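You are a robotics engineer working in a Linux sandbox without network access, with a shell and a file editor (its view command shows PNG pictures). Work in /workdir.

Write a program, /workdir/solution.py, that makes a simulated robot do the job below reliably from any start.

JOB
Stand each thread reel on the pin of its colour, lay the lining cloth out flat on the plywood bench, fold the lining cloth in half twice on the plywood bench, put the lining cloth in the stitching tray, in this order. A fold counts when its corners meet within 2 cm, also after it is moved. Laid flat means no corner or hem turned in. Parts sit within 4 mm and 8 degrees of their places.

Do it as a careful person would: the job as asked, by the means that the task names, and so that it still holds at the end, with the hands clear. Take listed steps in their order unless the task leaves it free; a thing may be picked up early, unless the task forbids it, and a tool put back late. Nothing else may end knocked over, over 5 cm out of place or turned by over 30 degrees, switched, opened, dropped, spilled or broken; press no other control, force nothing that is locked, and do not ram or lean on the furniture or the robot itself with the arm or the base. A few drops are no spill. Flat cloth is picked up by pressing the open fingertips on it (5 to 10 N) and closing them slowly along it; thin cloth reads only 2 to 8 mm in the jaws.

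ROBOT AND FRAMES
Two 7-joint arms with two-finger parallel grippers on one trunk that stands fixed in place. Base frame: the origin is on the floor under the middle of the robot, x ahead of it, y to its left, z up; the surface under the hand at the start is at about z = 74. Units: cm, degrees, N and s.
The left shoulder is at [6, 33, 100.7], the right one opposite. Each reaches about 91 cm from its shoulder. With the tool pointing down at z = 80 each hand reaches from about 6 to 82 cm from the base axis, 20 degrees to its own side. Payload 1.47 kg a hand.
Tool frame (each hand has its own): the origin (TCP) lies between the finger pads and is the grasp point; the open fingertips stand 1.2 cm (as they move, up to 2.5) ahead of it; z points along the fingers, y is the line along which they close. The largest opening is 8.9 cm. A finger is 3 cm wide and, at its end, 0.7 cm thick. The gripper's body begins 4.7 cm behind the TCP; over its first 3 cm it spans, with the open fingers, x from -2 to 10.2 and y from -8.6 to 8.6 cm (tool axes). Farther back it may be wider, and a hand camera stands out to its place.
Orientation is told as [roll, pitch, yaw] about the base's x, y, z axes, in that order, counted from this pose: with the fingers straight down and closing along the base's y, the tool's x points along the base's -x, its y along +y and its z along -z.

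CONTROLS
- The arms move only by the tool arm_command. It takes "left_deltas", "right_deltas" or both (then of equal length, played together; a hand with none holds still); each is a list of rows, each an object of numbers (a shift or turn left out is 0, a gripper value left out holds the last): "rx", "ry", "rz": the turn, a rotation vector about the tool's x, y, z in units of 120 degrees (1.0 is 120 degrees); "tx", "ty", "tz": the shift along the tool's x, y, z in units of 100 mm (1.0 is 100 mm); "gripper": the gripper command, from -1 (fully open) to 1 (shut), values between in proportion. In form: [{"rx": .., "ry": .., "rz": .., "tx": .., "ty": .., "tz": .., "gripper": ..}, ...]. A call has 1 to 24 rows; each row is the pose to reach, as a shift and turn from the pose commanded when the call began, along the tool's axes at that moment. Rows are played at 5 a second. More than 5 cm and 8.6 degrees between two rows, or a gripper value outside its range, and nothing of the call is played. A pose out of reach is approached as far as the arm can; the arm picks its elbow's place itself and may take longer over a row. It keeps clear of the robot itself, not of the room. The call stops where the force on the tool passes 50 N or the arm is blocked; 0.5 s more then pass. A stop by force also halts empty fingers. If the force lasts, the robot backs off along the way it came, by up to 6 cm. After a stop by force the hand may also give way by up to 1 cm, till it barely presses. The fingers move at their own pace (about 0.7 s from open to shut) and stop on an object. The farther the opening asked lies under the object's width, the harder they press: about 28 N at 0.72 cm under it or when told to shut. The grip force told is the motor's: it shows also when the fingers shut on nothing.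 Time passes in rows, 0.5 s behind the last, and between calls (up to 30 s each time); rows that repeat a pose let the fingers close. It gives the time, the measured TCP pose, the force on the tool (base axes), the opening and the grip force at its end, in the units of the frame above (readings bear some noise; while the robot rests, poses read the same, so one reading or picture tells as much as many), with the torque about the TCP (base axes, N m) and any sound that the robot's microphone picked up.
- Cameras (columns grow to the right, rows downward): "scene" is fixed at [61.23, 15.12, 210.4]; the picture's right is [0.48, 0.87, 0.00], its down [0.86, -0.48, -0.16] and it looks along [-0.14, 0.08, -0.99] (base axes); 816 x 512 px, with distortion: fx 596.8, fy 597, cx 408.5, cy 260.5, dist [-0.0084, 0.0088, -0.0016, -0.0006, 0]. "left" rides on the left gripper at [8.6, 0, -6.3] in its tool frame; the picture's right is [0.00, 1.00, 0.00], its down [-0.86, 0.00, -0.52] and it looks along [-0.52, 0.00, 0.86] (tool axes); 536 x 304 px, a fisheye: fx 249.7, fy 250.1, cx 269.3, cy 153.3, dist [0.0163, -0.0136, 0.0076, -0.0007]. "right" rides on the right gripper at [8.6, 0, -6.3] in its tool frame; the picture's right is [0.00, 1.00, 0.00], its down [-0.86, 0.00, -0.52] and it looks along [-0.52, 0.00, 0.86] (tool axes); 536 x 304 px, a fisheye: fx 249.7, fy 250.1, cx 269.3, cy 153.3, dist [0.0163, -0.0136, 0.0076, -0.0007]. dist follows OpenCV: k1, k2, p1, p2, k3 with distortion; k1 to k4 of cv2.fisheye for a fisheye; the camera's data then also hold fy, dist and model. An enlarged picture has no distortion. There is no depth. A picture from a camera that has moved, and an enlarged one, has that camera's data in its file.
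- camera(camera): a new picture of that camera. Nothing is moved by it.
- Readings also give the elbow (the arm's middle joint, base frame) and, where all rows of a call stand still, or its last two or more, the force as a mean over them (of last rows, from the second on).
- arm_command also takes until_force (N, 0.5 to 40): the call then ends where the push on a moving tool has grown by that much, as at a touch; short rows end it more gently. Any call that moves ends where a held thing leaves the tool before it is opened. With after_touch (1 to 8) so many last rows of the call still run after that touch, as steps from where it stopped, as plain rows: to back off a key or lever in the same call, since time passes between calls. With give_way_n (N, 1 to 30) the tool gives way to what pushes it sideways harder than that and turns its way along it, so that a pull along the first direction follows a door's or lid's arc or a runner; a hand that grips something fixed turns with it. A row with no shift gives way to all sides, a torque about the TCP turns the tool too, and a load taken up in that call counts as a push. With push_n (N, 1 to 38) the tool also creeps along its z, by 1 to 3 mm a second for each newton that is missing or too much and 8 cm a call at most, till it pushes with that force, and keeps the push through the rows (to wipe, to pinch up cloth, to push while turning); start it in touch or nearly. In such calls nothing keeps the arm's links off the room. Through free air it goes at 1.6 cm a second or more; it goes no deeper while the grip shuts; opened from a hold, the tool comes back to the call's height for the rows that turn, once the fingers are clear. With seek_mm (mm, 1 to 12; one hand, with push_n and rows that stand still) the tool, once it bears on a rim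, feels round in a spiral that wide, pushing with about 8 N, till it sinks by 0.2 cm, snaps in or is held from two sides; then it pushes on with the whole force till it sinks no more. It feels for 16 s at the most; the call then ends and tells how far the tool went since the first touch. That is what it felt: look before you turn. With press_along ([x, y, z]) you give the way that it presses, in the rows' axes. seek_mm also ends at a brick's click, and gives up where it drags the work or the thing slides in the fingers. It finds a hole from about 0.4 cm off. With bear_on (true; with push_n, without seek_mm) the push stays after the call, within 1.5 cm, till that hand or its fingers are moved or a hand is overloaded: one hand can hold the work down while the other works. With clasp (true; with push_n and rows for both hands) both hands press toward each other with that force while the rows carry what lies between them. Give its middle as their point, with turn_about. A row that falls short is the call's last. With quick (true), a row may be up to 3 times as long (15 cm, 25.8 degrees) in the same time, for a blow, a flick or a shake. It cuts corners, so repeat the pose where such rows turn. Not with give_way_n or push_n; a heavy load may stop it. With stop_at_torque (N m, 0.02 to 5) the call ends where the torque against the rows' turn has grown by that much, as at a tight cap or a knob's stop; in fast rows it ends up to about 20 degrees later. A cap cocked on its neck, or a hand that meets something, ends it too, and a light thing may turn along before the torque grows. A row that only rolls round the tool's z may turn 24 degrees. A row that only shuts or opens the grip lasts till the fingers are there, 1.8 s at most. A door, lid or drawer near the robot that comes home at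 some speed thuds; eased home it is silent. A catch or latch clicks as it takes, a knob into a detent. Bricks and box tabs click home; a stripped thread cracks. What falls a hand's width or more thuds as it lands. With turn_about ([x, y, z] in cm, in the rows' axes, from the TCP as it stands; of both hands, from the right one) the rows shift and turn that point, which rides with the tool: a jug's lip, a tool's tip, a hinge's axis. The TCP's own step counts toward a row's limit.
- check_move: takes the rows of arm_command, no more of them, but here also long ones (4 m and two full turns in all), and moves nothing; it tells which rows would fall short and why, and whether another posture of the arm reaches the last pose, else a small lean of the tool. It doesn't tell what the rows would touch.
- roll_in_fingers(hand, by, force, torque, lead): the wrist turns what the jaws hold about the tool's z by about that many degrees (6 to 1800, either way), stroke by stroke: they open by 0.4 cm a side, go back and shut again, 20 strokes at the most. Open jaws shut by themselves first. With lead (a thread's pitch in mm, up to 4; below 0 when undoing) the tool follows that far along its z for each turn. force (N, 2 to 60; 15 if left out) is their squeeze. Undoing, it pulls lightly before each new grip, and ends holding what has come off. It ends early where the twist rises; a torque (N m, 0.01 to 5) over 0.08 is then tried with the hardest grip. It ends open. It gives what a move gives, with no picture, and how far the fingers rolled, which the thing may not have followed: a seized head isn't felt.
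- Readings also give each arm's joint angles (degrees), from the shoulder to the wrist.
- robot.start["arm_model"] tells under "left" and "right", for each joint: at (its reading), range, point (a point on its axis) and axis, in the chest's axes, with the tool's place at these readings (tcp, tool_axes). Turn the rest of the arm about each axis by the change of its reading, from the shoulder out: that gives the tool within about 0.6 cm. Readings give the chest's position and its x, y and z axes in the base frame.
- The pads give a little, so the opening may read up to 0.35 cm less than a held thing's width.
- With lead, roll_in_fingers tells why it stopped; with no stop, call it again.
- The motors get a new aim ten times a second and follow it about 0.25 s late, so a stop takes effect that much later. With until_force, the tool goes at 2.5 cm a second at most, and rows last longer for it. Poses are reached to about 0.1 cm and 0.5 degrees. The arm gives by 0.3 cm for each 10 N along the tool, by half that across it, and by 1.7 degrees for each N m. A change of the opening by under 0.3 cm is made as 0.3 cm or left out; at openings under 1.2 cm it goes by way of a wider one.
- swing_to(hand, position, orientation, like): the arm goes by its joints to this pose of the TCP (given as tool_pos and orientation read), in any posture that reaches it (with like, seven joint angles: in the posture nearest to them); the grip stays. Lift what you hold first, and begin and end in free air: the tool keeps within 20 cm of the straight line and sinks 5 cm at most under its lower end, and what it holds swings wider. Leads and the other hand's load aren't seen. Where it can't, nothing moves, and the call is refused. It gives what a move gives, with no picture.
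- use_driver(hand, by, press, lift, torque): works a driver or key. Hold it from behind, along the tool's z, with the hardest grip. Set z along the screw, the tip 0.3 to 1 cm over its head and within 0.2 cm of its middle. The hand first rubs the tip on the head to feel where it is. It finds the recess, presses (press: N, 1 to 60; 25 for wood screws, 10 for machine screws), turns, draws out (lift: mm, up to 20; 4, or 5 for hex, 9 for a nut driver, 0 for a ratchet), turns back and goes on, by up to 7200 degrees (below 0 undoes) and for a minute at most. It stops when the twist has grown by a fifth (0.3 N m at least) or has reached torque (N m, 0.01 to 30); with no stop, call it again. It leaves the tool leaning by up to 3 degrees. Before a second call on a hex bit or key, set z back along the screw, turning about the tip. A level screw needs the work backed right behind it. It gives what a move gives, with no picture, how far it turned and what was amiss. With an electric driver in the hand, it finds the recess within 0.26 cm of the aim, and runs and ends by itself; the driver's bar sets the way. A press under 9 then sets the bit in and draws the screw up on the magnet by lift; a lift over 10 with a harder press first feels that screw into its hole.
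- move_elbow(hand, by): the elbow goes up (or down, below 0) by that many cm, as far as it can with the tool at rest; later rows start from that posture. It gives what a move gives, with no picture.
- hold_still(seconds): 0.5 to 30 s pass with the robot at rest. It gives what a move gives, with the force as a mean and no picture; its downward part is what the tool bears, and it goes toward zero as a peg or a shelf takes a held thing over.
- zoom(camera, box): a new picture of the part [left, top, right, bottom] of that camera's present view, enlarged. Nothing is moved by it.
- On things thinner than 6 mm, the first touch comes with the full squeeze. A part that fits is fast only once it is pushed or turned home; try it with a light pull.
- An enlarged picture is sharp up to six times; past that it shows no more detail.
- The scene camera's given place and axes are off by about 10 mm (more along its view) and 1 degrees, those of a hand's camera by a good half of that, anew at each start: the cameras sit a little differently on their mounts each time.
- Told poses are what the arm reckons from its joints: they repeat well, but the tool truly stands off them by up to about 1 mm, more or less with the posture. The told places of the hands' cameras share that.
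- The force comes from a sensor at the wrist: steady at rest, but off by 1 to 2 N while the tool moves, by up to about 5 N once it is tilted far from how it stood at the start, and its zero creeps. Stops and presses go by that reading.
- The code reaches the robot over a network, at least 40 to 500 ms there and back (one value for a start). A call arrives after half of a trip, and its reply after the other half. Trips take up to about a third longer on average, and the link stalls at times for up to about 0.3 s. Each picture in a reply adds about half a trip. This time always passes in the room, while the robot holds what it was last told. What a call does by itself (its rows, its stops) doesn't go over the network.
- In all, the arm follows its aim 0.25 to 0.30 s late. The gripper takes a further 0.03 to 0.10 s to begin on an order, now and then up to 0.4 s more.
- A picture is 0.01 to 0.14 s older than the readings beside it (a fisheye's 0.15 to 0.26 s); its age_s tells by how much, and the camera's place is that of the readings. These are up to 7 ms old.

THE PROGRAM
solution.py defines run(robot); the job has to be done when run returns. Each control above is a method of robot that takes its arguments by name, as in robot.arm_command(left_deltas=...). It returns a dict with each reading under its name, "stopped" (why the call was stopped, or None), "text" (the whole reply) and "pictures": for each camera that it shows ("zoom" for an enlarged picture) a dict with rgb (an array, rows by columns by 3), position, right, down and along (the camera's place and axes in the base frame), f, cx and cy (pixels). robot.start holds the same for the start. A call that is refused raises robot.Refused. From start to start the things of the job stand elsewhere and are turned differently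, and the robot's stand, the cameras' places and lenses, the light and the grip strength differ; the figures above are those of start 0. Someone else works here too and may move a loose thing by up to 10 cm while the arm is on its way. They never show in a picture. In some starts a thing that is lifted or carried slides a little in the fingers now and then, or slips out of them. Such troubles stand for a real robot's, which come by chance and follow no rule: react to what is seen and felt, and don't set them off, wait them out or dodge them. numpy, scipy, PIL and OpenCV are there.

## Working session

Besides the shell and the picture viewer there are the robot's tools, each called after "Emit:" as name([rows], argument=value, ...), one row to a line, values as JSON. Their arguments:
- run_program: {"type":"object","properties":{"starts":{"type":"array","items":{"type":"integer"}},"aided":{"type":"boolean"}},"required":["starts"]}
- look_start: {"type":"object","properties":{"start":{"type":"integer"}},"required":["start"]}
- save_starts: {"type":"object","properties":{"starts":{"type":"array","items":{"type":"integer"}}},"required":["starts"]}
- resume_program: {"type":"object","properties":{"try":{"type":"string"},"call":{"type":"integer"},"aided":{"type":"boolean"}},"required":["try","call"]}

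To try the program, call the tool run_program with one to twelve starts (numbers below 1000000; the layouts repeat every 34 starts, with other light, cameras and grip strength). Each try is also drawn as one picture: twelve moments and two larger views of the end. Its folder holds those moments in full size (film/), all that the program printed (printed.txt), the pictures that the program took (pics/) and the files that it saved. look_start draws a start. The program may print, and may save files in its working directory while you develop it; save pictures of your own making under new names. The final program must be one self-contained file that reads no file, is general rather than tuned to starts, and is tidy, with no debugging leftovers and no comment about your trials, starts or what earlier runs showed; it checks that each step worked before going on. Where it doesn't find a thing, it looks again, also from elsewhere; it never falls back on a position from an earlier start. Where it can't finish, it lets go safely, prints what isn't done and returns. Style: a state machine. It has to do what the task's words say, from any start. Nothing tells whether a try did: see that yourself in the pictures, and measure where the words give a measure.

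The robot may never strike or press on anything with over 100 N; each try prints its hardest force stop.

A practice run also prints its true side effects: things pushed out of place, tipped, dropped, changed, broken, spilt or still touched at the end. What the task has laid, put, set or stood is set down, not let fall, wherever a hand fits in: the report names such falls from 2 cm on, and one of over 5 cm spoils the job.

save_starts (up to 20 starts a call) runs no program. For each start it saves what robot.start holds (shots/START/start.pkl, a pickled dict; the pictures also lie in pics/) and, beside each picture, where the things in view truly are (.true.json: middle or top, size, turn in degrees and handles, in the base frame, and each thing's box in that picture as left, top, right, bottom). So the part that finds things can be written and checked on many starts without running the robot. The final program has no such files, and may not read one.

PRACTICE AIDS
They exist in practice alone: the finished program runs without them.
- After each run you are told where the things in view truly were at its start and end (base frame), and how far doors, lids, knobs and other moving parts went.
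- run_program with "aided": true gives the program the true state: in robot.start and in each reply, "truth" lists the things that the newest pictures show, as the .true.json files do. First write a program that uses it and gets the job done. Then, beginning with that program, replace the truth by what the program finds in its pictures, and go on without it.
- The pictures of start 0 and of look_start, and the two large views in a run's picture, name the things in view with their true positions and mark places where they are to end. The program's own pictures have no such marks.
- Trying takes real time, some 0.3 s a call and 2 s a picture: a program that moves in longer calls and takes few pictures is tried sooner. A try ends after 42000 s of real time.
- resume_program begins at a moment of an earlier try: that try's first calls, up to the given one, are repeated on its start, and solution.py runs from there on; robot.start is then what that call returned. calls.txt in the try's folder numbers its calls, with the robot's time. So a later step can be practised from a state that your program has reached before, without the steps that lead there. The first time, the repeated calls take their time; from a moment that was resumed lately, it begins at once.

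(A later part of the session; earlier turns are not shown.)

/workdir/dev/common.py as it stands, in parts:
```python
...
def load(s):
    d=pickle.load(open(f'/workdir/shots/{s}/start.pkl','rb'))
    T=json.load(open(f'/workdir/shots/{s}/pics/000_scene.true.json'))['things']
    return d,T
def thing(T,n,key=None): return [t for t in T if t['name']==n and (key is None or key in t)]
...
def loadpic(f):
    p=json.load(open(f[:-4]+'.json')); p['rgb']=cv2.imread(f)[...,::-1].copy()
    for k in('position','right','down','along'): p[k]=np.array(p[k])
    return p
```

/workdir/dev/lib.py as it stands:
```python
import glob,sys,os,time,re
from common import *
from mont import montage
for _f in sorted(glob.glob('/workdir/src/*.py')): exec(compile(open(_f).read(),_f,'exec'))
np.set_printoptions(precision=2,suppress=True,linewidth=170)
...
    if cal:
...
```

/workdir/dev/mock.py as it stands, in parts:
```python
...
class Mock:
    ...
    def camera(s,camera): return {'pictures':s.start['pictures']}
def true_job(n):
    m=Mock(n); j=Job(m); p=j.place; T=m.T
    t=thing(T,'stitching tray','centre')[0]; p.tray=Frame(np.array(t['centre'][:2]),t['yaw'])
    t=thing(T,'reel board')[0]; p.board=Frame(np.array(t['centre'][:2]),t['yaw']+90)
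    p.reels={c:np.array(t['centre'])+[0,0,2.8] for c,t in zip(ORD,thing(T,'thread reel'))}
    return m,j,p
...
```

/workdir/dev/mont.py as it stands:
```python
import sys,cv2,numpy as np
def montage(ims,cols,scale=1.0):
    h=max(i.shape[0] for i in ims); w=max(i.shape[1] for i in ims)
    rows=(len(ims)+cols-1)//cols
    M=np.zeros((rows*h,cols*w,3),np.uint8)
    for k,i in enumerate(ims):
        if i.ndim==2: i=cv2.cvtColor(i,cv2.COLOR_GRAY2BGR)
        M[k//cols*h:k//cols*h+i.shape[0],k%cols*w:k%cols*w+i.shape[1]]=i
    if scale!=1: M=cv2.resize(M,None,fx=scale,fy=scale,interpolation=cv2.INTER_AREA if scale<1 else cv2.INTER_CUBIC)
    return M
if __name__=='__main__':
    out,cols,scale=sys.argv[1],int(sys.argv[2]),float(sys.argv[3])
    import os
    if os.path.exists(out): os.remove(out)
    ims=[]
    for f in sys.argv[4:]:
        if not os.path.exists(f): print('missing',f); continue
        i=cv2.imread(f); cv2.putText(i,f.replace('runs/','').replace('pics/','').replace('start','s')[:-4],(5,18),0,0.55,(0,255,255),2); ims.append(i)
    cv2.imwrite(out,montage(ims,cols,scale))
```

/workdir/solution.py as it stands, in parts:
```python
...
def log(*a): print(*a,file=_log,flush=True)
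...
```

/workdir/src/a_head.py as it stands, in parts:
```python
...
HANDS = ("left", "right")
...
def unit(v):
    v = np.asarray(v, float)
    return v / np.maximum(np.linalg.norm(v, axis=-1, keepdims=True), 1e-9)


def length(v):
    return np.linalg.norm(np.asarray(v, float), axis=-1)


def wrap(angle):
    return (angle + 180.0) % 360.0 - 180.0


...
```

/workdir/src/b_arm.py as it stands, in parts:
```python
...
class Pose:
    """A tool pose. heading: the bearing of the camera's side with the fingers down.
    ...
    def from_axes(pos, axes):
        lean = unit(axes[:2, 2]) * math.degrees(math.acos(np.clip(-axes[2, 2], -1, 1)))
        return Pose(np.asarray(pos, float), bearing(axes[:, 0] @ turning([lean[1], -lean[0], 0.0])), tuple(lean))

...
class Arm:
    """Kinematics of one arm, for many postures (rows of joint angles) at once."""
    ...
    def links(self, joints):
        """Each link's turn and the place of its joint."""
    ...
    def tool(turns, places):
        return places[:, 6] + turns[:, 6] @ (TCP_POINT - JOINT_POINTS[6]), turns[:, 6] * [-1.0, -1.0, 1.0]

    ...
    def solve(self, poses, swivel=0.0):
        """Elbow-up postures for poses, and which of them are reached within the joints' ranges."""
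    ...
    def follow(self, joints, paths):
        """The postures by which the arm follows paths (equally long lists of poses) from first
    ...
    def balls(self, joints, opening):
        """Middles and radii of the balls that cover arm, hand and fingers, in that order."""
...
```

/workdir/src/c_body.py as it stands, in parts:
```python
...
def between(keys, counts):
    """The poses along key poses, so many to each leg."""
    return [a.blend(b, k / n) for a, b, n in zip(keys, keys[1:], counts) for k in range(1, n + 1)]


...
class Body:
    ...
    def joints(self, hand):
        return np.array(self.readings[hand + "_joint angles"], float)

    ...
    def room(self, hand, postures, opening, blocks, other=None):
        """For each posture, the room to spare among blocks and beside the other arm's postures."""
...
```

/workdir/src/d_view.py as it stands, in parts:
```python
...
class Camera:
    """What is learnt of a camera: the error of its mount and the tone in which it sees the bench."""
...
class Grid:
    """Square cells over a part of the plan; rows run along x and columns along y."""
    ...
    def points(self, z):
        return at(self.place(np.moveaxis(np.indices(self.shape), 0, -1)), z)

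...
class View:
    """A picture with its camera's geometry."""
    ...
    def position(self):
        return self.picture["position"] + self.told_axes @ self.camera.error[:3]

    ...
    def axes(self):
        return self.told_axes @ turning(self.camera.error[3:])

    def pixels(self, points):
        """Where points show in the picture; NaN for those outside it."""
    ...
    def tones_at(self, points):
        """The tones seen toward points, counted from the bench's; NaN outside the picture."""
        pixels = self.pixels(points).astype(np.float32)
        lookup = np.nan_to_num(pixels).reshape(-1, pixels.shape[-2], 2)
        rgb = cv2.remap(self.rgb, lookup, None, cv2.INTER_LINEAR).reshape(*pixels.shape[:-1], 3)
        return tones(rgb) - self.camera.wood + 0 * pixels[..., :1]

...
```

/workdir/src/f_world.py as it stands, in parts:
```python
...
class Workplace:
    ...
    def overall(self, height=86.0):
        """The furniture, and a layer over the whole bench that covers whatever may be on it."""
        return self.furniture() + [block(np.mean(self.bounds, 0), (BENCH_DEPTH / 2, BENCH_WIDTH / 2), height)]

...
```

```bash
cd /workdir/dev; cat >> lib.py <<'E'
def calls(run): return {j['n']:j for j in map(json.loads,open(f'/workdir/runs/{run}/joints.jsonl'))}
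def run_views(run):
    """call number -> View, with that run's calibration"""
    D=f'/workdir/runs/{run}'; J=calls(run); cal=json.load(open(D+'/calib.json')) if os.path.exists(D+'/calib.json') else None
    cams={c:Camera(c,loadpic(f'{D}/pics/000_{c}.png')) for c in('scene','left','right')}
    if cal:
        for c in cams: cams[c].error=np.array(cal['cams'][c][0])
    fs=sorted((f for f in glob.glob(D+'/pics/*.png') if not os.path.basename(f).startswith('000')),key=lambda f:int(os.path.basename(f).split('_')[0]))
    ns=[n for n,j in J.items() if j['control'] in('camera','zoom')]
    class L(dict):
        def __missing__(s,n):
            v=View(cams[n],loadpic(f'{D}/pics/000_{n}.png')) if isinstance(n,str) else View(cams[J[n]['args']['camera']],loadpic(fs[ns.index(n)])); s[n]=v; return v
    V=L(); V.ns=ns; V.J=J; V.cams=cams; V.cal=cal; return V
E
python - <<'E'
from lib import *
for run,n,s in (('007_start25',3,25),('007_start8',76,8),('007_start29',80,29),('007_start9',30,9)):
    J=calls(run);j=J[n];h='right' if s in(25,9) else 'left';d,T=load(s);B=np.array(thing(T,'plywood bench')[0]['top'][:2])
    a=Arm(h,d['chest position']);q=np.array([j[h+'_joint angles']]);c,r=a.balls(q,j[h+'_width']);c=c[0]
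    print(run,q,'left edge',B[1]+58.25, os.path.exists(f'../runs/{run}/calib.json') and json.load(open(f'../runs/{run}/calib.json'))['corner'],'true',B-[39.5,58.25])
    if s in(8,29):
        k=np.argsort(-(c[:,1]+r))[:4];print([(int(i),c[i],round(c[i,1]+r[i]-B[1]-58.25,1)) for i in k])
    if s==25:
        print([(int(i),c[i]-[*B,0],r[i]) for i in range(12,19)], j['args']['like'], J[1]['right_joint angles'])
    if s==9: print(c[8:19]-a.shoulder)
for s in (8,29):
    for l in open(f'../runs/007_start{s}/log.txt'):
        if 'leant' in l: print(s,l[:150])
ims=[]
for s in (14,4,9):
    V=run_views(f'007_start{s}')
    for n in V.ns[-3:-1]: ims.append(V[n].rgb[...,::-1]); print(s,n,V[n].position)
cv2.imwrite('../tmp/a.png',montage(ims,2,1.4))
E
```

```text
007_start25 [[ -0.5  31.   -0.6  90.1 -28.6  33.6  51.7]] left edge 53.95 False true [ 20.   -62.55]
[(12, array([  0.55, -33.98, 114.13]), np.float64(5.0)), (13, array([ -0.61, -29.58, 112.06]), np.float64(5.0)), (14, array([ -1.77, -25.18, 109.98]), np.float64(5.0)), (15, array([  4.99, -23.13, 112.97]), np.float64(5.0)), (16, array([  6.35, -26.91, 113.82]), np.float64(5.0)), (17, array([  8.87, -28.44, 109.18]), np.float64(5.0)), (18, array([ 11.27, -29.89, 104.74]), np.float64(4.2))] [0.6085191811689551, 36.12013528382542, 9.671891914141736e-18, 79.7789362600629, -32.768296853131375, 40.397726276152916, 59.12322388814098] [-8.3, 10.8, 0.7, 127.4, 1.6, 1.6, -1.6]
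007_start8 [[-131.3   13.4  108.7  144.7  -19.3   41.4   14.3]] left edge 53.95 [25.0, -62.5] true [ 25.   -62.55]
[(12, array([ 33.24,  51.24, 108.7 ]), np.float64(2.3)), (11, array([ 30.14,  51.85, 112.12]), np.float64(1.9)), (6, array([  9.65,  48.67, 127.18]), np.float64(0.2)), (25, array([49.4 , 51.49, 90.98]), np.float64(-0.3))]
007_start29 [[ 32.4  34.  -59.6 114.5  21.1  59.8 122.6]] left edge 58.95 [19.5, -57.5] true [ 20.   -57.55]
[(35, array([51.57, 57.51, 87.75]), np.float64(0.6)), (34, array([50.82, 56.94, 85.81]), np.float64(-0.2)), (24, array([42.54, 56.49, 92.05]), np.float64(-0.3)), (19, array([51.88, 54.87, 92.16]), np.float64(-1.1))]
007_start9 [[  3.3 -14.1 -23.2 174.9  12.2 -37.3 -11.2]] left edge 53.95 [25.0, -62.5] true [ 25.   -62.55]
[[  8.65  -5.06  19.97]
 [ 10.59  -5.16  14.3 ]
 [ 10.75  -8.22   8.06]
 [ 11.1  -10.42   2.93]
 [ 13.08  -9.65  -1.21]
 [ 15.62  -5.42  -0.42]
 [ 18.16  -1.19   0.38]
 [ 20.99  -5.18   6.28]
 [ 19.66  -8.88   5.09]
 [ 23.73 -10.73   1.89]
 [ 27.62 -12.49  -1.16]]
8         the left forearm leant on something, up to 23 N stops so far: 1 stopped in row 5 (left hand): the arm was blocked (forearm on something outsid
8         the left forearm leant on something, up to 43 N hardest press of base, trunk or arm so far: 39 N stops so far: 2 stopped in row 2 (left hand):
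8         the left forearm leant on something, up to 23 N hardest press of base, trunk or arm so far: 39 N stops so far: 2

8         the left forearm leant on something, up to 21 N hardest press of base, trunk or arm so far: 39 N stops so far: 2

8         the left forearm leant on something, up to 21 N hardest press of base, trunk or arm so far: 39 N stops so far: 2

8         the left forearm leant on something, up to 21 N hardest press of base, trunk or arm so far: 39 N stops so far: 2

8         the left forearm leant on something, up to 21 N hardest press of base, trunk or arm so far: 39 N stops so far: 2

8         the left forearm leant on something, up to 21 N hardest press of base, trunk or arm so far: 39 N stops so far: 2

8         the left forearm leant on something, up to 21 N hardest press of base, trunk or arm so far: 39 N stops so far: 2

8         the left forearm leant on something, up to 21 N hardest press of base, trunk or arm so far: 39 N stops so far: 2

8         the left forearm leant on something, up to 21 N hardest press of base, trunk or arm so far: 39 N stops so far: 2

8         the left forearm leant on something, up to 21 N hardest press of base, trunk or arm so far: 39 N stops so far: 2

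8         the left forearm leant on something, up to 21 N hardest press of base, trunk or arm so far: 39 N stops so far: 2

8         the left forearm leant on something, up to 21 N hardest press of base, trunk or arm so far: 39 N stops so far: 2

8         the left forearm leant on something, up to 21 N hardest press of base, trunk or arm so far: 39 N stops so far: 2

8         the left forearm leant on something, up to 21 N hardest press of base, trunk or arm so far: 39 N stops so far: 2

8         the left forearm leant on something, up to 21 N hardest press of base, trunk or arm so far: 39 N stops so far: 2

8         the left forearm leant on something, up to 21 N hardest press of base, trunk or arm so far: 39 N stops so far: 2

8         the left forearm leant on something, up to 21 N hardest press of base, trunk or arm so far: 39 N stops so far: 2

8         the left forearm leant on something, up to 21 N hardest press of base, trunk or arm so far: 39 N stops so far: 2

8         the left forearm leant on something, up to 21 N hardest press of base, trunk or arm so far: 39 N stops so far: 2

8         the left forearm leant on something, up to 21 N hardest press of base, trunk or arm so far: 39 N stops so far: 2

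8         the left forearm leant on something, up to 21 N hardest press of base, trunk or arm so far: 39 N stops so far: 2

8         the left forearm leant on something, up to 21 N hardest press of base, trunk or arm so far: 39 N stops so far: 2

8         the left forearm leant on something, up to 21 N hardest press of base, trunk or arm so far: 39 N stops so far: 2

8         the left forearm leant on something, up to 21 N hardest press of base, trunk or arm so far: 39 N stops so far: 2

8         the left forearm leant on something, up to 21 N hardest press of base, trunk or arm so far: 39 N stops so far: 2

8         the left forearm leant on something, up to 21 N hardest press of base, trunk or arm so far: 39 N stops so far: 2

8         the left forearm leant on something, up to 21 N hardest press of base, trunk or arm so far: 39 N stops so far: 2

8         the left forearm leant on something, up to 21 N hardest press of base, trunk or arm so far: 39 N stops so far: 2

8         the left forearm leant on something, up to 21 N hardest press of base, trunk or arm so far: 39 N stops so far: 2

8         the left forearm leant on something, up to 21 N hardest press of base, trunk or arm so far: 39 N stops so far: 2

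8         the left forearm leant on something, up to 21 N hardest press of base, trunk or arm so far: 39 N stops so far: 2

8         the left forearm leant on something, up to 21 N hardest press of base, trunk or arm so far: 39 N stops so far: 2

8         the left forearm leant on something, up to 21 N hardest press of base, trunk or arm so far: 39 N stops so far: 2

8         the left forearm leant on something, up to 21 N hardest press of base, trunk or arm so far: 39 N stops so far: 2

8         the left forearm leant on something, up to 21 N hardest press of base, trunk or arm so far: 39 N stops so far: 2

8         the left forearm leant on something, up to 21 N hardest press of base, trunk or arm so far: 39 N stops so far: 2

8         the left forearm leant on something, up to 21 N hardest press of base, trunk or arm so far: 39 N stops so far: 2

8         the left forearm leant on something, up to 21 N hardest press of base, trunk or arm so far: 39 N stops so far: 2

8         the left forearm leant on something, up to 21 N hardest press of base, trunk or arm so far: 39 N stops so far: 2

8         the left forearm leant on something, up to 21 N hardest press of base, trunk or arm so far: 39 N stops so far: 2

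8         the left forearm leant on something, up to 21 N hardest press of base, trunk or arm so far: 39 N stops so far: 2

8         the left forearm leant on something, up to 21 N hardest press of base, trunk or arm so far: 39 N stops so far: 2

8         the left forearm leant on something, up to 21 N hardest press of base, trunk or arm so far: 39 N stops so far: 2

8         the left forearm leant on something, up to 21 N hardest press of base, trunk or arm so far: 39 N stops so far: 2

8         the left forearm leant on something, up to 21 N hardest press of base, trunk or arm so far: 39 N stops so far: 2

8         the left forearm leant on something, up to 21 N hardest press of base, trunk or arm so far: 39 N stops so far: 2

8         the left forearm leant on something, up to 21 N hardest press of base, trunk or arm so far: 39 N stops so far: 2

8         the left forearm leant on something, up to 21 N hardest press of base, trunk or arm so far: 39 N stops so far: 2

8         the left forearm leant on something, up to 21 N hardest press of base, trunk or arm so far: 39 N stops so far: 2

8         the left forearm leant on something, up to 21 N hardest press of base, trunk or arm so far: 39 N stops so far: 2

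8         the left forearm leant on something, up to 21 N hardest press of base, trunk or arm so far: 39 N stops so far: 2

8         the left forearm leant on something, up to 21 N hardest press of base, trunk or arm so far: 39 N stops so far: 2

8         the left forearm leant on something, up to 21 N hardest press of base, trunk or arm so far: 39 N stops so far: 2

8         the left forearm leant on something, up to 22 N hardest press of base, trunk or arm so far: 39 N stops so far: 2

8         the left forearm leant on something, up to 22 N hardest press of base, trunk or arm so far: 39 N stops so far: 2

8         the left forearm leant on something, up to 22 N hardest press of base, trunk or arm so far: 39 N stops so far: 2

8         the left forearm leant on something, up to 22 N hardest press of base, trunk or arm so far: 39 N stops so far: 2

8         the left forearm leant on something, up to 22 N hardest press of base, trunk or arm so far: 39 N stops so far: 2

8         the left forearm leant on something, up to 22 N hardest press of base, trunk or arm so far: 39 N stops so far: 2

8         the left forearm leant on something, up to 22 N hardest press of base, trunk or arm so far: 39 N stops so far: 2

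8         the left forearm leant on something, up to 22 N hardest press of base, trunk or arm so far: 39 N stops so far: 2

8         the left forearm leant on something, up to 22 N hardest press of base, trunk or arm so far: 39 N stops so far: 2

8         the left forearm leant on something, up to 22 N hardest press of base, trunk or arm so far: 39 N stops so far: 2

8         the left forearm leant on something, up to 22 N hardest press of base, trunk or arm so far: 39 N stops so far: 2

8         the left forearm leant on something, up to 22 N hardest press of base, trunk or arm so far: 39 N stops so far: 2

8         the left forearm leant on something, up to 22 N hardest press of base, trunk or arm so far: 39 N stops so far: 2

8         the left forearm leant on something, up to 22 N hardest press of base, trunk or arm so far: 39 N stops so far: 2

8         the left forearm leant on something, up to 22 N hardest press of base, trunk or arm so far: 39 N stops so far: 2

8         the left forearm leant on something, up to 22 N hardest press of base, trunk or arm so far: 39 N stops so far: 2

8         the left forearm leant on something, up to 22 N hardest press of base, trunk or arm so far: 39 N stops so far: 2

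8         the left forearm leant on something, up to 22 N hardest press of base, trunk or arm so far: 39 N stops so far: 2

8         the left forearm leant on something, up to 22 N hardest press of base, trunk or arm so far: 39 N stops so far: 2

8         the left forearm leant on something, up to 22 N hardest press of base, trunk or arm so far: 39 N stops so far: 2

8         the left forearm leant on something, up to 22 N hardest press of base, trunk or arm so far: 39 N stops so far: 2

8         the left forearm leant on something, up to 22 N hardest press of base, trunk or arm so far: 39 N stops so far: 2

8         the left forearm leant on something, up to 22 N hardest press of base, trunk or arm so far: 39 N stops so far: 2

8         the left forearm leant on something, up to 22 N hardest press of base, trunk or arm so far: 39 N stops so far: 2

8         the left forearm leant on something, up to 22 N hardest press of base, trunk or arm so far: 39 N stops so far: 2

8         the left forearm leant on something, up to 22 N hardest press of base, trunk or arm so far: 39 N stops so far: 2

8         the left forearm leant on something, up to 22 N hardest press of base, trunk or arm so far: 39 N stops so far: 2

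8         the left forearm leant on something, up to 22 N hardest press of base, trunk or arm so far: 39 N stops so far: 2

8         the left forearm leant on something, up to 22 N hardest press of base, trunk or arm so far: 39 N stops so far: 2

8         the left forearm leant on something, up to 22 N hardest press of base, trunk or arm so far: 39 N stops so far: 2

8         the left forearm leant on something, up to 22 N hardest press of base, trunk or arm so far: 39 N stops so far: 2

8         the left forearm leant on something, up to 22 N hardest press of base, trunk or arm so far: 39 N stops so far: 2

8         the left forearm leant on something, up to 22 N hardest press of base, trunk or arm so far: 39 N stops so far: 2

8         the left forearm leant on something, up to 22 N hardest press of base, trunk or arm so far: 39 N stops so far: 2

8         the left forearm leant on something, up to 22 N hardest press of base, trunk or arm so far: 39 N stops so far: 2

8         the left forearm leant on something, up to 22 N hardest press of base, trunk or arm so far: 39 N stops so far: 2

8         the left forearm leant on something, up to 22 N hardest press of base, trunk or arm so far: 39 N stops so far: 2

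8         the left forearm leant on something, up to 22 N hardest press of base, trunk or arm so far: 39 N stops so far: 2

8         the left forearm leant on something, up to 22 N hardest press of base, trunk or arm so far: 39 N stops so far: 2

8         the left forearm leant on something, up to 22 N hardest press of base, trunk or arm so far: 39 N stops so far: 2

8         the left forearm leant on something, up to 22 N hardest press of base, trunk or arm so far: 39 N stops so far: 2

8         the left forearm leant on something, up to 22 N hardest press of base, trunk or arm so far: 39 N stops so far: 2

8         the left forearm leant on something, up to 22 N hardest press of base, trunk or arm so far: 39 N stops so far: 2

8         the left forearm leant on something, up to 22 N hardest press of base, trunk or arm so far: 39 N stops so far: 2

8         the left forearm leant on something, up to 22 N hardest press of base, trunk or arm so far: 39 N stops so far: 2

8         the left forearm leant on something, up to 22 N hardest press of base, trunk or arm so far: 39 N stops so far: 2

8         the left forearm leant on something, up to 22 N hardest press of base, trunk or arm so far: 39 N stops so far: 2

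8         the left forearm leant on something, up to 22 N hardest press of base, trunk or arm so far: 39 N stops so far: 2

8         the left forearm leant on something, up to 22 N hardest press of base, trunk or arm so far: 39 N stops so far: 2

8         the left forearm leant on something, up to 22 N hardest press of base, trunk or arm so far: 39 N stops so far: 2

8         the left forearm leant on something, up to 22 N hardest press of base, trunk or arm so far: 39 N stops so far: 2

8         the left forearm leant on something, up to 22 N hardest press of base, trunk or arm so far: 39 N stops so far: 2
< truncated lines 230-615 >
...arm so far: 39 N stops so far: 2

8         the left forearm leant on something, up to 23 N hardest press of base, trunk or arm so far: 39 N stops so far: 2

8         the left forearm leant on something, up to 23 N hardest press of base, trunk or arm so far: 39 N stops so far: 2

8         the left forearm leant on something, up to 23 N hardest press of base, trunk or arm so far: 39 N stops so far: 2

8         the left forearm leant on something, up to 23 N hardest press of base, trunk or arm so far: 39 N stops so far: 2

8         the left forearm leant on something, up to 23 N hardest press of base, trunk or arm so far: 39 N stops so far: 2

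8         the left forearm leant on something, up to 23 N hardest press of base, trunk or arm so far: 39 N stops so far: 2

8         the left forearm leant on something, up to 23 N hardest press of base, trunk or arm so far: 39 N stops so far: 2

8         the left forearm leant on something, up to 23 N hardest press of base, trunk or arm so far: 39 N stops so far: 2

8         the left forearm leant on something, up to 23 N hardest press of base, trunk or arm so far: 39 N stops so far: 2

8         the left forearm leant on something, up to 23 N hardest press of base, trunk or arm so far: 39 N stops so far: 2

8         the left forearm leant on something, up to 23 N hardest press of base, trunk or arm so far: 39 N stops so far: 2

8         the left forearm leant on something, up to 23 N hardest press of base, trunk or arm so far: 39 N stops so far: 2

8         the left forearm leant on something, up to 23 N hardest press of base, trunk or arm so far: 39 N stops so far: 2

8         the left forearm leant on something, up to 23 N hardest press of base, trunk or arm so far: 39 N stops so far: 2

8         the left forearm leant on something, up to 23 N hardest press of base, trunk or arm so far: 39 N stops so far: 2

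8         the left forearm leant on something, up to 23 N hardest press of base, trunk or arm so far: 39 N stops so far: 2

8         the left forearm leant on something, up to 23 N hardest press of base, trunk or arm so far: 39 N stops so far: 2

8         the left forearm leant on something, up to 23 N hardest press of base, trunk or arm so far: 39 N stops so far: 2

8         the left forearm leant on something, up to 23 N hardest press of base, trunk or arm so far: 39 N stops so far: 2

8         the left forearm leant on something, up to 23 N hardest press of base, trunk or arm so far: 39 N stops so far: 2

8         the left forearm leant on something, up to 23 N hardest press of base, trunk or arm so far: 39 N stops so far: 2

8         the left forearm leant on something, up to 23 N hardest press of base, trunk or arm so far: 39 N stops so far: 2

8         the left forearm leant on something, up to 23 N hardest press of base, trunk or arm so far: 39 N stops so far: 2

8         the left forearm leant on something, up to 23 N hardest press of base, trunk or arm so far: 39 N stops so far: 2

8         the left forearm leant on something, up to 23 N hardest press of base, trunk or arm so far: 39 N stops so far: 2

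8         the left forearm leant on something, up to 23 N hardest press of base, trunk or arm so far: 39 N stops so far: 2

8         the left forearm leant on something, up to 23 N hardest press of base, trunk or arm so far: 39 N stops so far: 2

8         the left forearm leant on something, up to 23 N hardest press of base, trunk or arm so far: 39 N stops so far: 2

8         the left forearm leant on something, up to 23 N hardest press of base, trunk or arm so far: 39 N stops so far: 2

8         the left forearm leant on something, up to 23 N hardest press of base, trunk or arm so far: 39 N stops so far: 2

8         the left forearm leant on something, up to 23 N hardest press of base, trunk or arm so far: 39 N stops so far: 2

8         the left forearm leant on something, up to 23 N hardest press of base, trunk or arm so far: 39 N stops so far: 2

8         the left forearm leant on something, up to 23 N hardest press of base, trunk or arm so far: 39 N stops so far: 2

8         the left forearm leant on something, up to 23 N hardest press of base, trunk or arm so far: 39 N stops so far: 2

8         the left forearm leant on something, up to 23 N hardest press of base, trunk or arm so far: 39 N stops so far: 2

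8         the left forearm leant on something, up to 23 N hardest press of base, trunk or arm so far: 39 N stops so far: 2

8         the left forearm leant on something, up to 23 N hardest press of base, trunk or arm so far: 39 N stops so far: 2

8         the left forearm leant on something, up to 23 N hardest press of base, trunk or arm so far: 39 N stops so far: 2

8         the left forearm leant on something, up to 23 N hardest press of base, trunk or arm so far: 39 N stops so far: 2

8         the left forearm leant on something, up to 23 N hardest press of base, trunk or arm so far: 39 N stops so far: 2

8         the left forearm leant on something, up to 23 N hardest press of base, trunk or arm so far: 39 N stops so far: 2

8         the left forearm leant on something, up to 23 N hardest press of base, trunk or arm so far: 39 N stops so far: 2

8         the left forearm leant on something, up to 23 N hardest press of base, trunk or arm so far: 39 N stops so far: 2

8         the left forearm leant on something, up to 23 N hardest press of base, trunk or arm so far: 39 N stops so far: 2

8         the left forearm leant on something, up to 23 N hardest press of base, trunk or arm so far: 39 N stops so far: 2

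8         the left forearm leant on something, up to 23 N hardest press of base, trunk or arm so far: 39 N stops so far: 2

8         the left forearm leant on something, up to 23 N hardest press of base, trunk or arm so far: 39 N stops so far: 2

8         the left forearm leant on something, up to 23 N hardest press of base, trunk or arm so far: 39 N stops so far: 2

8         the left forearm leant on something, up to 23 N hardest press of base, trunk or arm so far: 39 N stops so far: 2

8         the left forearm leant on something, up to 23 N hardest press of base, trunk or arm so far: 39 N stops so far: 2

8         the left forearm leant on something, up to 23 N hardest press of base, trunk or arm so far: 39 N stops so far: 2

8         the left forearm leant on something, up to 23 N hardest press of base, trunk or arm so far: 39 N stops so far: 2

8         the left forearm leant on something, up to 23 N hardest press of base, trunk or arm so far: 39 N stops so far: 2

8         the left forearm leant on something, up to 23 N hardest press of base, trunk or arm so far: 39 N stops so far: 2

8         the left forearm leant on something, up to 23 N hardest press of base, trunk or arm so far: 39 N stops so far: 2

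8         the left forearm leant on something, up to 23 N hardest press of base, trunk or arm so far: 39 N stops so far: 2

8         the left forearm leant on something, up to 23 N hardest press of base, trunk or arm so far: 39 N stops so far: 2

8         the left forearm leant on something, up to 23 N hardest press of base, trunk or arm so far: 39 N stops so far: 2

8         the left forearm leant on something, up to 23 N hardest press of base, trunk or arm so far: 39 N stops so far: 2

8         the left forearm leant on something, up to 23 N hardest press of base, trunk or arm so far: 39 N stops so far: 2

8         the left forearm leant on something, up to 23 N hardest press of base, trunk or arm so far: 39 N stops so far: 2

8         the left forearm leant on something, up to 23 N hardest press of base, trunk or arm so far: 39 N stops so far: 2

8         the left forearm leant on something, up to 23 N hardest press of base, trunk or arm so far: 39 N stops so far: 2

8         the left forearm leant on something, up to 23 N hardest press of base, trunk or arm so far: 39 N stops so far: 2

8         the left forearm leant on something, up to 23 N hardest press of base, trunk or arm so far: 39 N stops so far: 2

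8         the left forearm leant on something, up to 23 N hardest press of base, trunk or arm so far: 39 N stops so far: 2

8         the left forearm leant on something, up to 23 N hardest press of base, trunk or arm so far: 39 N stops so far: 2

8         the left forearm leant on something, up to 23 N hardest press of base, trunk or arm so far: 39 N stops so far: 2

8         the left forearm leant on something, up to 23 N hardest press of base, trunk or arm so far: 39 N stops so far: 2

8         the left forearm leant on something, up to 23 N hardest press of base, trunk or arm so far: 39 N stops so far: 2

8         the left forearm leant on something, up to 23 N hardest press of base, trunk or arm so far: 39 N stops so far: 2

8         the left forearm leant on something, up to 23 N hardest press of base, trunk or arm so far: 39 N stops so far: 2

8         the left forearm leant on something, up to 23 N hardest press of base, trunk or arm so far: 39 N stops so far: 2

8         the left forearm leant on something, up to 23 N hardest press of base, trunk or arm so far: 39 N stops so far: 2

8         the left forearm leant on something, up to 23 N hardest press of base, trunk or arm so far: 39 N stops so far: 2

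8         the left forearm leant on something, up to 23 N hardest press of base, trunk or arm so far: 39 N stops so far: 2

8         the left forearm leant on something, up to 23 N hardest press of base, trunk or arm so far: 39 N stops so far: 2

8         the left forearm leant on something, up to 23 N hardest press of base, trunk or arm so far: 39 N stops so far: 2

8         the left forearm leant on something, up to 23 N hardest press of base, trunk or arm so far: 39 N stops so far: 2

8         the left forearm leant on something, up to 23 N hardest press of base, trunk or arm so far: 39 N stops so far: 2

8         the left forearm leant on something, up to 23 N hardest press of base, trunk or arm so far: 39 N stops so far: 2

8         the left forearm leant on something, up to 23 N hardest press of base, trunk or arm so far: 39 N stops so far: 2

8         the left forearm leant on something, up to 23 N hardest press of base, trunk or arm so far: 39 N stops so far: 2

8         the left forearm leant on something, up to 23 N hardest press of base, trunk or arm so far: 39 N stops so far: 2

8         the left forearm leant on something, up to 23 N hardest press of base, trunk or arm so far: 39 N stops so far: 2

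8         the left forearm leant on something, up to 23 N hardest press of base, trunk or arm so far: 39 N stops so far: 2

8         the left forearm leant on something, up to 23 N hardest press of base, trunk or arm so far: 39 N stops so far: 2

8         the left forearm leant on something, up to 23 N hardest press of base, trunk or arm so far: 39 N stops so far: 2

8         the left forearm leant on something, up to 23 N hardest press of base, trunk or arm so far: 39 N stops so far: 2

8         the left forearm leant on something, up to 23 N hardest press of base, trunk or arm so far: 39 N stops so far: 2

8         the left forearm leant on something, up to 23 N hardest press of base, trunk or arm so far: 39 N stops so far: 2

8         the left forearm leant on something, up to 23 N hardest press of base, trunk or arm so far: 39 N stops so far: 2

8         the left forearm leant on something, up to 23 N hardest press of base, trunk or arm so far: 39 N stops so far: 2

8         the left forearm leant on something, up to 23 N hardest press of base, trunk or arm so far: 39 N stops so far: 2

8         the left forearm leant on something, up to 23 N hardest press of base, trunk or arm so far: 39 N stops so far: 2

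8         the left forearm leant on something, up to 23 N hardest press of base, trunk or arm so far: 39 N stops so far: 2

8         the left forearm leant on something, up to 23 N hardest press of base, trunk or arm so far: 39 N stops so far: 2

8         the left forearm leant on something, up to 23 N hardest press of base, trunk or arm so far: 39 N stops so far: 2

8         the left forearm leant on something, up to 23 N hardest press of base, trunk or arm so far: 39 N stops so far: 2

8         the left forearm leant on something, up to 23 N hardest press of base, trunk or arm so far: 39 N stops so far: 2

8         the left forearm leant on something, up to 23 N hardest press of base, trunk or arm so far: 39 N stops so far: 2

8         the left forearm leant on something, up to 23 N hardest press of base, trunk or arm so far: 39 N stops so far: 2

8         the left forearm leant on something, up to 23 N hardest press of base, trunk or arm so far: 39 N stops so far: 2

8         the left forearm leant on something, up to 23 N hardest press of base, trunk or arm so far: 39 N stops so far: 2

8         the left forearm leant on something, up to 23 N hardest press of base, trunk or arm so far: 39 N stops so far: 2

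8         the left forearm leant on something, up to 23 N hardest press of base, trunk or arm so far: 39 N stops so far: 2

8         the left forearm leant on something, up to 23 N hardest press of base, trunk or arm so far: 39 N stops so far: 2

8         the left forearm leant on something, up to 23 N hardest press of base, trunk or arm so far: 39 N stops so far: 2

8         the left forearm leant on something, up to 23 N hardest press of base, trunk or arm so far: 39 N stops so far: 2

8         the left forearm leant on something, up to 23 N hardest press of base, trunk or arm so far: 39 N stops so far: 2

8         the left forearm leant on something, up to 23 N hardest press of base, trunk or arm so far: 39 N stops so far: 2

8         the left forearm leant on something, up to 23 N hardest press of base, trunk or arm so far: 39 N stops so far: 2

8         the left forearm leant on something, up to 23 N hardest press of base, trunk or arm so far: 39 N stops so far: 2

8         the left forearm leant on something, up to 23 N hardest press of base, trunk or arm so far: 39 N stops so far: 2

8         the left forearm leant on something, up to 23 N hardest press of base, trunk or arm so far: 39 N stops so far: 2

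8         the left forearm leant on something, up to 23 N hardest press of base, trunk or arm so far: 39 N stops so far: 2

8         the left forearm leant on something, up to 23 N hardest press of base, trunk or arm so far: 39 N stops so far: 2

8         the left forearm leant on something, up to 23 N hardest press of base, trunk or arm so far: 39 N stops so far: 2

8         the left forearm leant on something, up to 23 N hardest press of base, trunk or arm so far: 39 N stops so far: 2

14 151 [ 59.11 -32.   109.01]
14 154 [ 59.09  -2.07 112.96]
4 107 [ 59.57 -31.53 109.38]
4 110 [ 59.6   -1.56 113.3 ]
9 91 [ 59.42 -42.39 113.81]
9 94 [ 59.46 -12.38 113.81]
```

View /workdir/tmp/a.png

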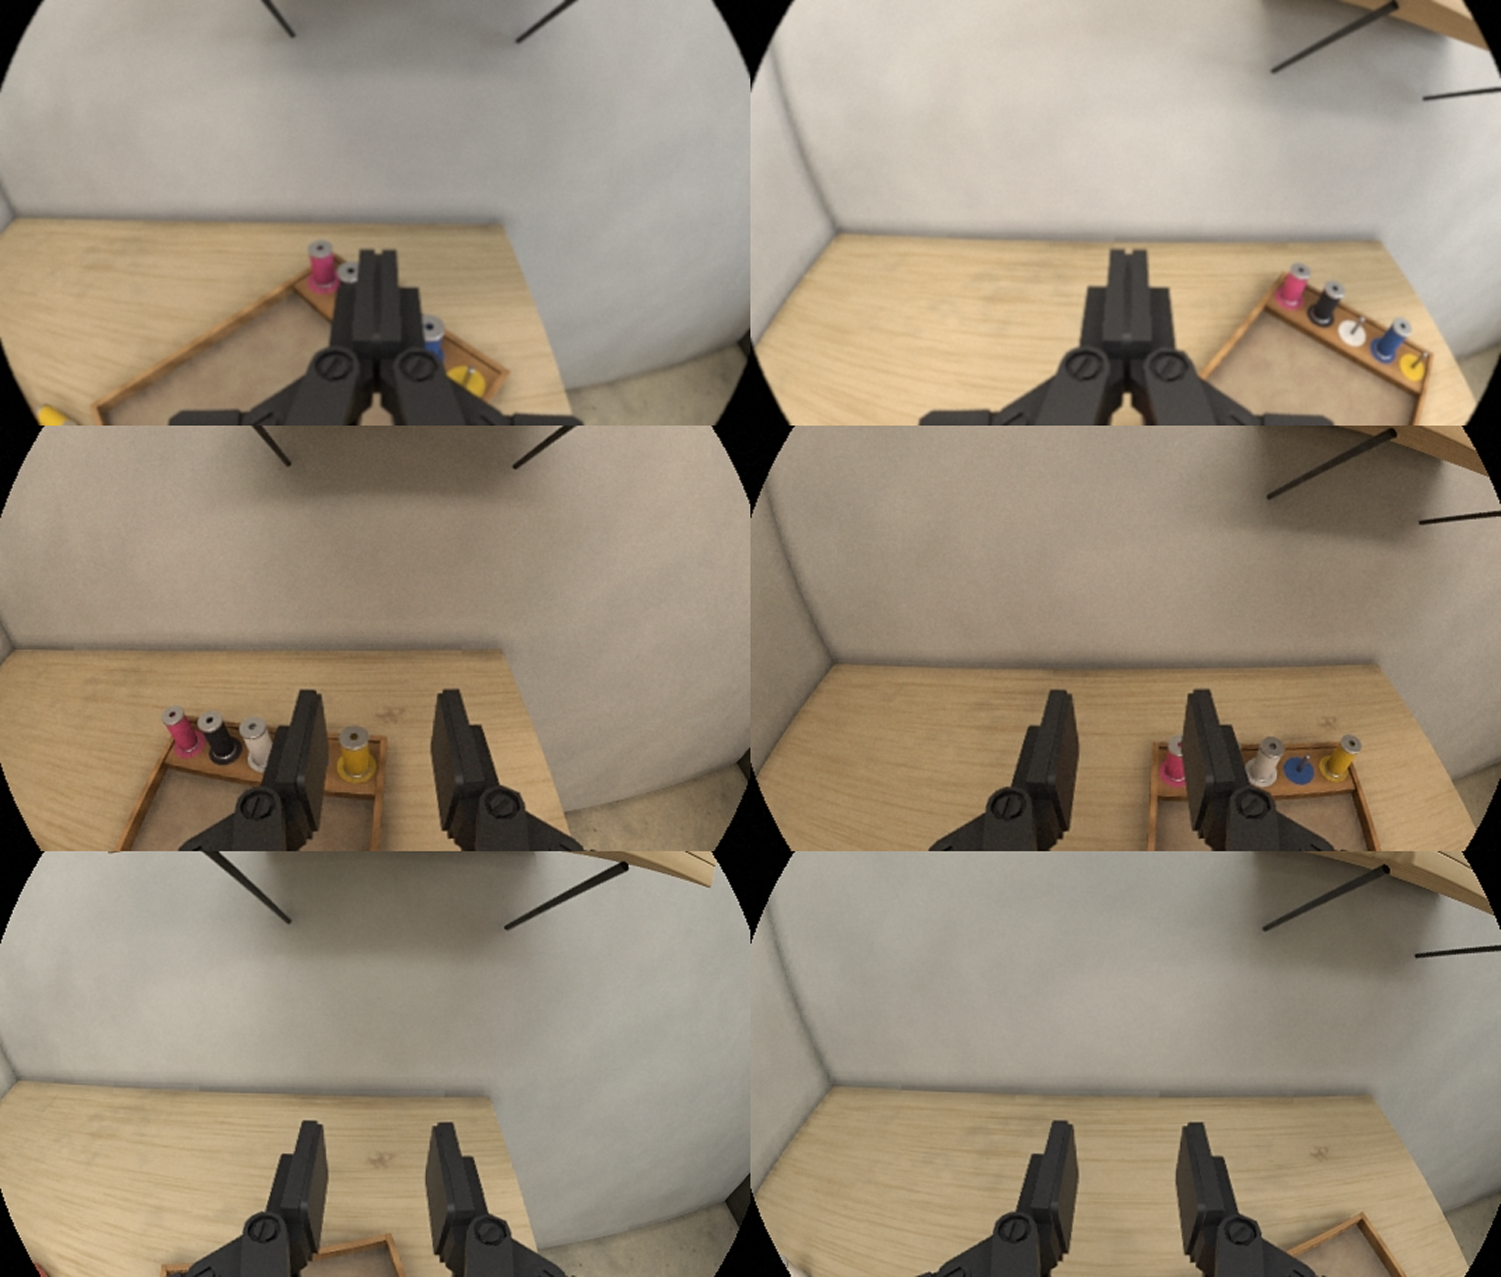

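```bash
cd /workdir/dev; head -120 ../runs/007_start8/log.txt > ../tmp/l8; mv ../tmp/l8 ../runs/007_start8/log.txt; python - <<'E' 2>&1 | cut -c1-200 | head -60
from mock import *
J=calls('007_start8')
for n in range(69,77):
    j=J[n]
    if 'left_joint angles' in j: print(n,j['control'],j['left_joint angles'],np.round(j['args'].get('like',[]),0))
m,j,p=true_job(25);print(p.corner);J=calls('007_start25')
q0=np.array([J[1]['right_joint angles']]);q1=np.array([J[3]['args']['like']])
t=np.linspace(0,1,9)[:,None];print(j.body.room('right',q0*(1-t)+q1*t,8.9,p.overall()),J[3]['args']['position'])
for s,n in((14,104),(29,52)):
    J=calls(f'007_start{s}');h='right' if s==14 else 'left';print(J[n-2][h+'_joint angles'])
# struts
def ray(v,u):
    r=least_squares(lambda a:np.nan_to_num(v.pixels(v.position+v.axes@[a[0],a[1],1.])-u,nan=500),[0.01,0.01]);return unit(v.axes@[*r.x,1.])
def tri(obs):
    A=sum(np.eye(3)-np.outer(ray(v,u),ray(v,u)) for v,u in obs);b=sum((np.eye(3)-np.outer(ray(v,u),ray(v,u)))@v.position for v,u in obs);return np.linalg.solve(A,b)
V=run_views('007_start9');f=lambda x,y:np.array([(x%750.4)/1.4,(y-851.2)/1.4])
for a,b in(((290,921),(1264,929)),((505,928),(1416,956))): print('strut foot',tri([(V[91],f(*a)),(V[94],f(*b))])-[104,-62.55,0])
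v=V[94];r=ray(v,f(1387,870));P=tri([(V[91],f(290,921)),(V[94],f(1264,929))]);print('strut top',v.position+r*(P[1]-v.position[1])/r[1]-[104,-62.55,0])
# exposure and white balance per picture
for s in (14,4):
  V=run_views(f'007_start{s}');W=[]
  for n in V.ns:
    v=V[n]
    if v.camera.name!='right':continue
    t=v.tones_at(Grid((26,-50),(100,60),1.).points(74)).reshape(-1,3);t=t[length(t[:,1:])<.09]
    if len(t)>300:W.append(np.median(t,0))
  print(np.percentile(W,[0,10,50,90,100],axis=0).T)
E
```

```text
70 swing_to [-62.1, -42.7, 33.9, 144.6, 23.4, 74.2, -37.6] [-106.  -45.   37.  144.   26.   76.  -40.]
71 swing_to [-83.9, -27.7, 58.8, 138.4, 26.1, 59.0, -19.9] [-88. -29.  61. 138.  29.  61. -23.]
72 arm_command [-93.7, -13.6, 71.3, 143.5, 21.0, 43.5, -17.1] []
74 arm_command [-98.2, -10.4, 76.7, 145.0, 16.2, 38.6, -12.8] []
75 arm_command [-127.7, -9.7, 107.1, 146.1, 17.4, 32.1, -12.9] []
76 arm_command [-131.3, 13.4, 108.7, 144.7, -19.3, 41.4, 14.3] []
[ 19.5 -63. ]
[ 2.87  2.73  1.67 -0.46 -2.29 -3.68 -4.78 -6.54 -8.14] [79.34104285023614, -37.75260472661954, 95.18680502593749]
[45.0, -10.2, -1.3, 158.8, 2.9, -10.7, -2.3]
[-21.0, -19.9, 1.2, 149.9, -37.0, 76.7, 136.2]
strut foot [  1.11  31.65 103.71]
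strut foot [ -0.02   3.21 103.79]
strut top [-21.97  31.65 114.79]
[[-0.27 -0.25 -0.19 -0.13 -0.09]
 [-0.01 -0.    0.    0.    0.  ]
 [-0.01 -0.    0.    0.02  0.03]]
[[-0.06 -0.02  0.04  0.09  0.12]
 [-0.   -0.    0.    0.    0.01]
 [-0.   -0.    0.    0.02  0.03]]
```

```bash
cd /workdir/dev; cat > ns.py <<'E'
from lib import *
out=[]
for run in sorted(glob.glob('../runs/007_*')):
    run=os.path.basename(run);J=calls(run);prev=None
    for n,j in J.items():
        if 'left_joint angles' not in j: continue
        if prev and j['control']=='arm_command' and 'push_n' not in j['args'] and 'leant' not in j['text'] and 'blocked' not in j['text']:
            for h in HANDS:
                if h+'_deltas' not in j['args']: continue
                a=Arm(h,[0,0,100.7]);q0=np.array([prev[h+'_joint angles']]);q1=np.array([j[h+'_joint angles']])
                P=[Pose.from_axes(*(x[0] for x in a.tool(*a.links(q)))) for q in(q0,q1)];P[1]=replace(P[1],heading=P[0].heading+wrap(P[1].heading-P[0].heading))
                post,ok=a.follow(q0,[between(P,[12])]);q=post[0,-1]
                sw=lambda q:np.degrees(np.arcsin(-a.side*a.links(np.array([q]))[0][0,3,2,1]))
                out.append((abs(sw(q)-sw(q1[0])),run[4:],n,h[0],q0[0].round(),q1[0].round(),round(sw(q0[0])),round(sw(q)),round(sw(q1[0])),round(length(P[1].pos-P[0].pos))))
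        prev=j
print(len(out),np.percentile([o[0] for o in out],[50,75,90,95,99]))
for o in sorted(out,key=lambda o:-o[0])[:22]: print(*o[1:])
print('swivelled but as predicted')
for o in [o for o in out if abs(o[6])>18 and o[0]<3 and o[-1]>5][:8]: print(*o[1:])
E
python ns.py | tr -s ' ' | sed 's/\.//g'
```

```text
454 [004 014 031 054 117]
start9 63 l [-45 -5 36 154 110 -6 -94] [-104 -24 95 155 117 15 -92] -3 -12 -24 4
start17 25 r [ 54 54 14 74 82 4 -99] [ 54 59 14 70 88 4 -106] 11 14 12 3
start31 101 l [61 62 3 30 -2 88 0] [62 38 0 74 -0 68 0] 2 2 0 6
start14 133 l [ 38 5 7 119 -0 56 0] [ 43 15 2 126 -1 40 1] 1 2 1 11
start30 26 r [ 62 75 7 44 57 27 -81] [ 62 60 5 52 53 31 -73] 7 3 4 12
start26 24 l [-16 19 2 164 1 -56 -1] [-14 28 -1 161 -0 -64 0] 1 1 0 3
start17 85 r [-14 -3 -6 128 -0 54 0] [-19 -12 -0 142 -0 50 1] 0 1 0 6
start8 67 r [-16 33 4 96 36 37 -78] [-16 38 4 96 40 32 -82] 2 4 3 5
start17 22 r [ 61 44 3 80 71 10 -80] [ 55 52 13 76 82 4 -98] 2 9 10 6
start0 54 l [-93 -34 44 148 26 61 -22] [-94 -23 50 154 26 44 -19] -23 -19 -18 7
start17 26 r [ 54 59 14 70 88 4 -106] [ 60 44 4 80 72 9 -82] 12 2 3 12
start23 40 r [ 58 16 4 121 -2 43 1] [ 60 20 2 122 -0 38 0] 1 1 1 3
start30 53 l [ 50 78 8 41 40 13 -55] [ 51 65 3 48 37 18 -47] 8 2 3 10
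start14 144 r [ 43 13 1 152 2 -15 -1] [ 50 -11 -8 150 -5 11 4] 0 1 2 13
start30 22 r [ 63 60 2 52 56 32 -74] [ 62 67 6 50 57 28 -79] 1 4 5 7
start30 48 l [ 43 52 16 74 50 6 -69] [ 52 72 4 43 40 16 -51] 12 3 4 7
start0 67 l [39 60 2 50 -2 70 31] [40 65 1 24 -1 91 30] 2 2 1 10
start23 101 r [ 56 54 3 66 8 47 -36] [ 55 47 3 60 6 60 -35] 2 2 2 12
start30 43 l [ 34 52 -50 132 -23 -52 48] [ 43 27 -62 136 -39 -34 48] -37 -23 -23 12
start30 42 l [ 36 46 -54 134 -28 -49 49] [ 34 52 -50 132 -23 -52 48] -35 -38 -37 4
start17 63 l [ -9 34 -0 78 -18 93 146] [ -9 39 -1 82 -17 84 148] 0 0 -1 7
start0 58 l [-102 -12 59 157 19 31 -14] [-93 -34 43 148 26 61 -22] -10 -22 -22 12
swivelled but as predicted
start0 37 l [-65 -53 29 166 32 51 -24] [-62 -40 35 173 41 32 -27] -23 -21 -21 7
start0 54 l [-93 -34 44 148 26 61 -22] [-94 -23 50 154 26 44 -19] -23 -19 -18 7
start23 47 l [-52 -40 37 158 35 45 -26] [-51 -26 44 163 39 26 -27] -23 -18 -18 7
start23 104 r [-63 -51 29 164 40 58 -64] [-64 -61 22 173 36 63 -70] -22 -19 -19 6
start23 106 r [-64 -61 22 173 36 63 -70] [-61 -44 34 169 45 46 -67] -19 -22 -22 7
start26 38 l [ -67 -52 28 164 54 77 -116] [ -67 -39 37 169 64 62 -126] -22 -22 -22 7
start29 78 l [ 38 26 -68 109 14 72 126] [ 34 32 -61 114 19 62 123] -24 -28 -28 7
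start29 83 l [ 33 34 -60 115 21 58 123] [ 39 26 -68 110 13 71 126] -29 -24 -24 9
```

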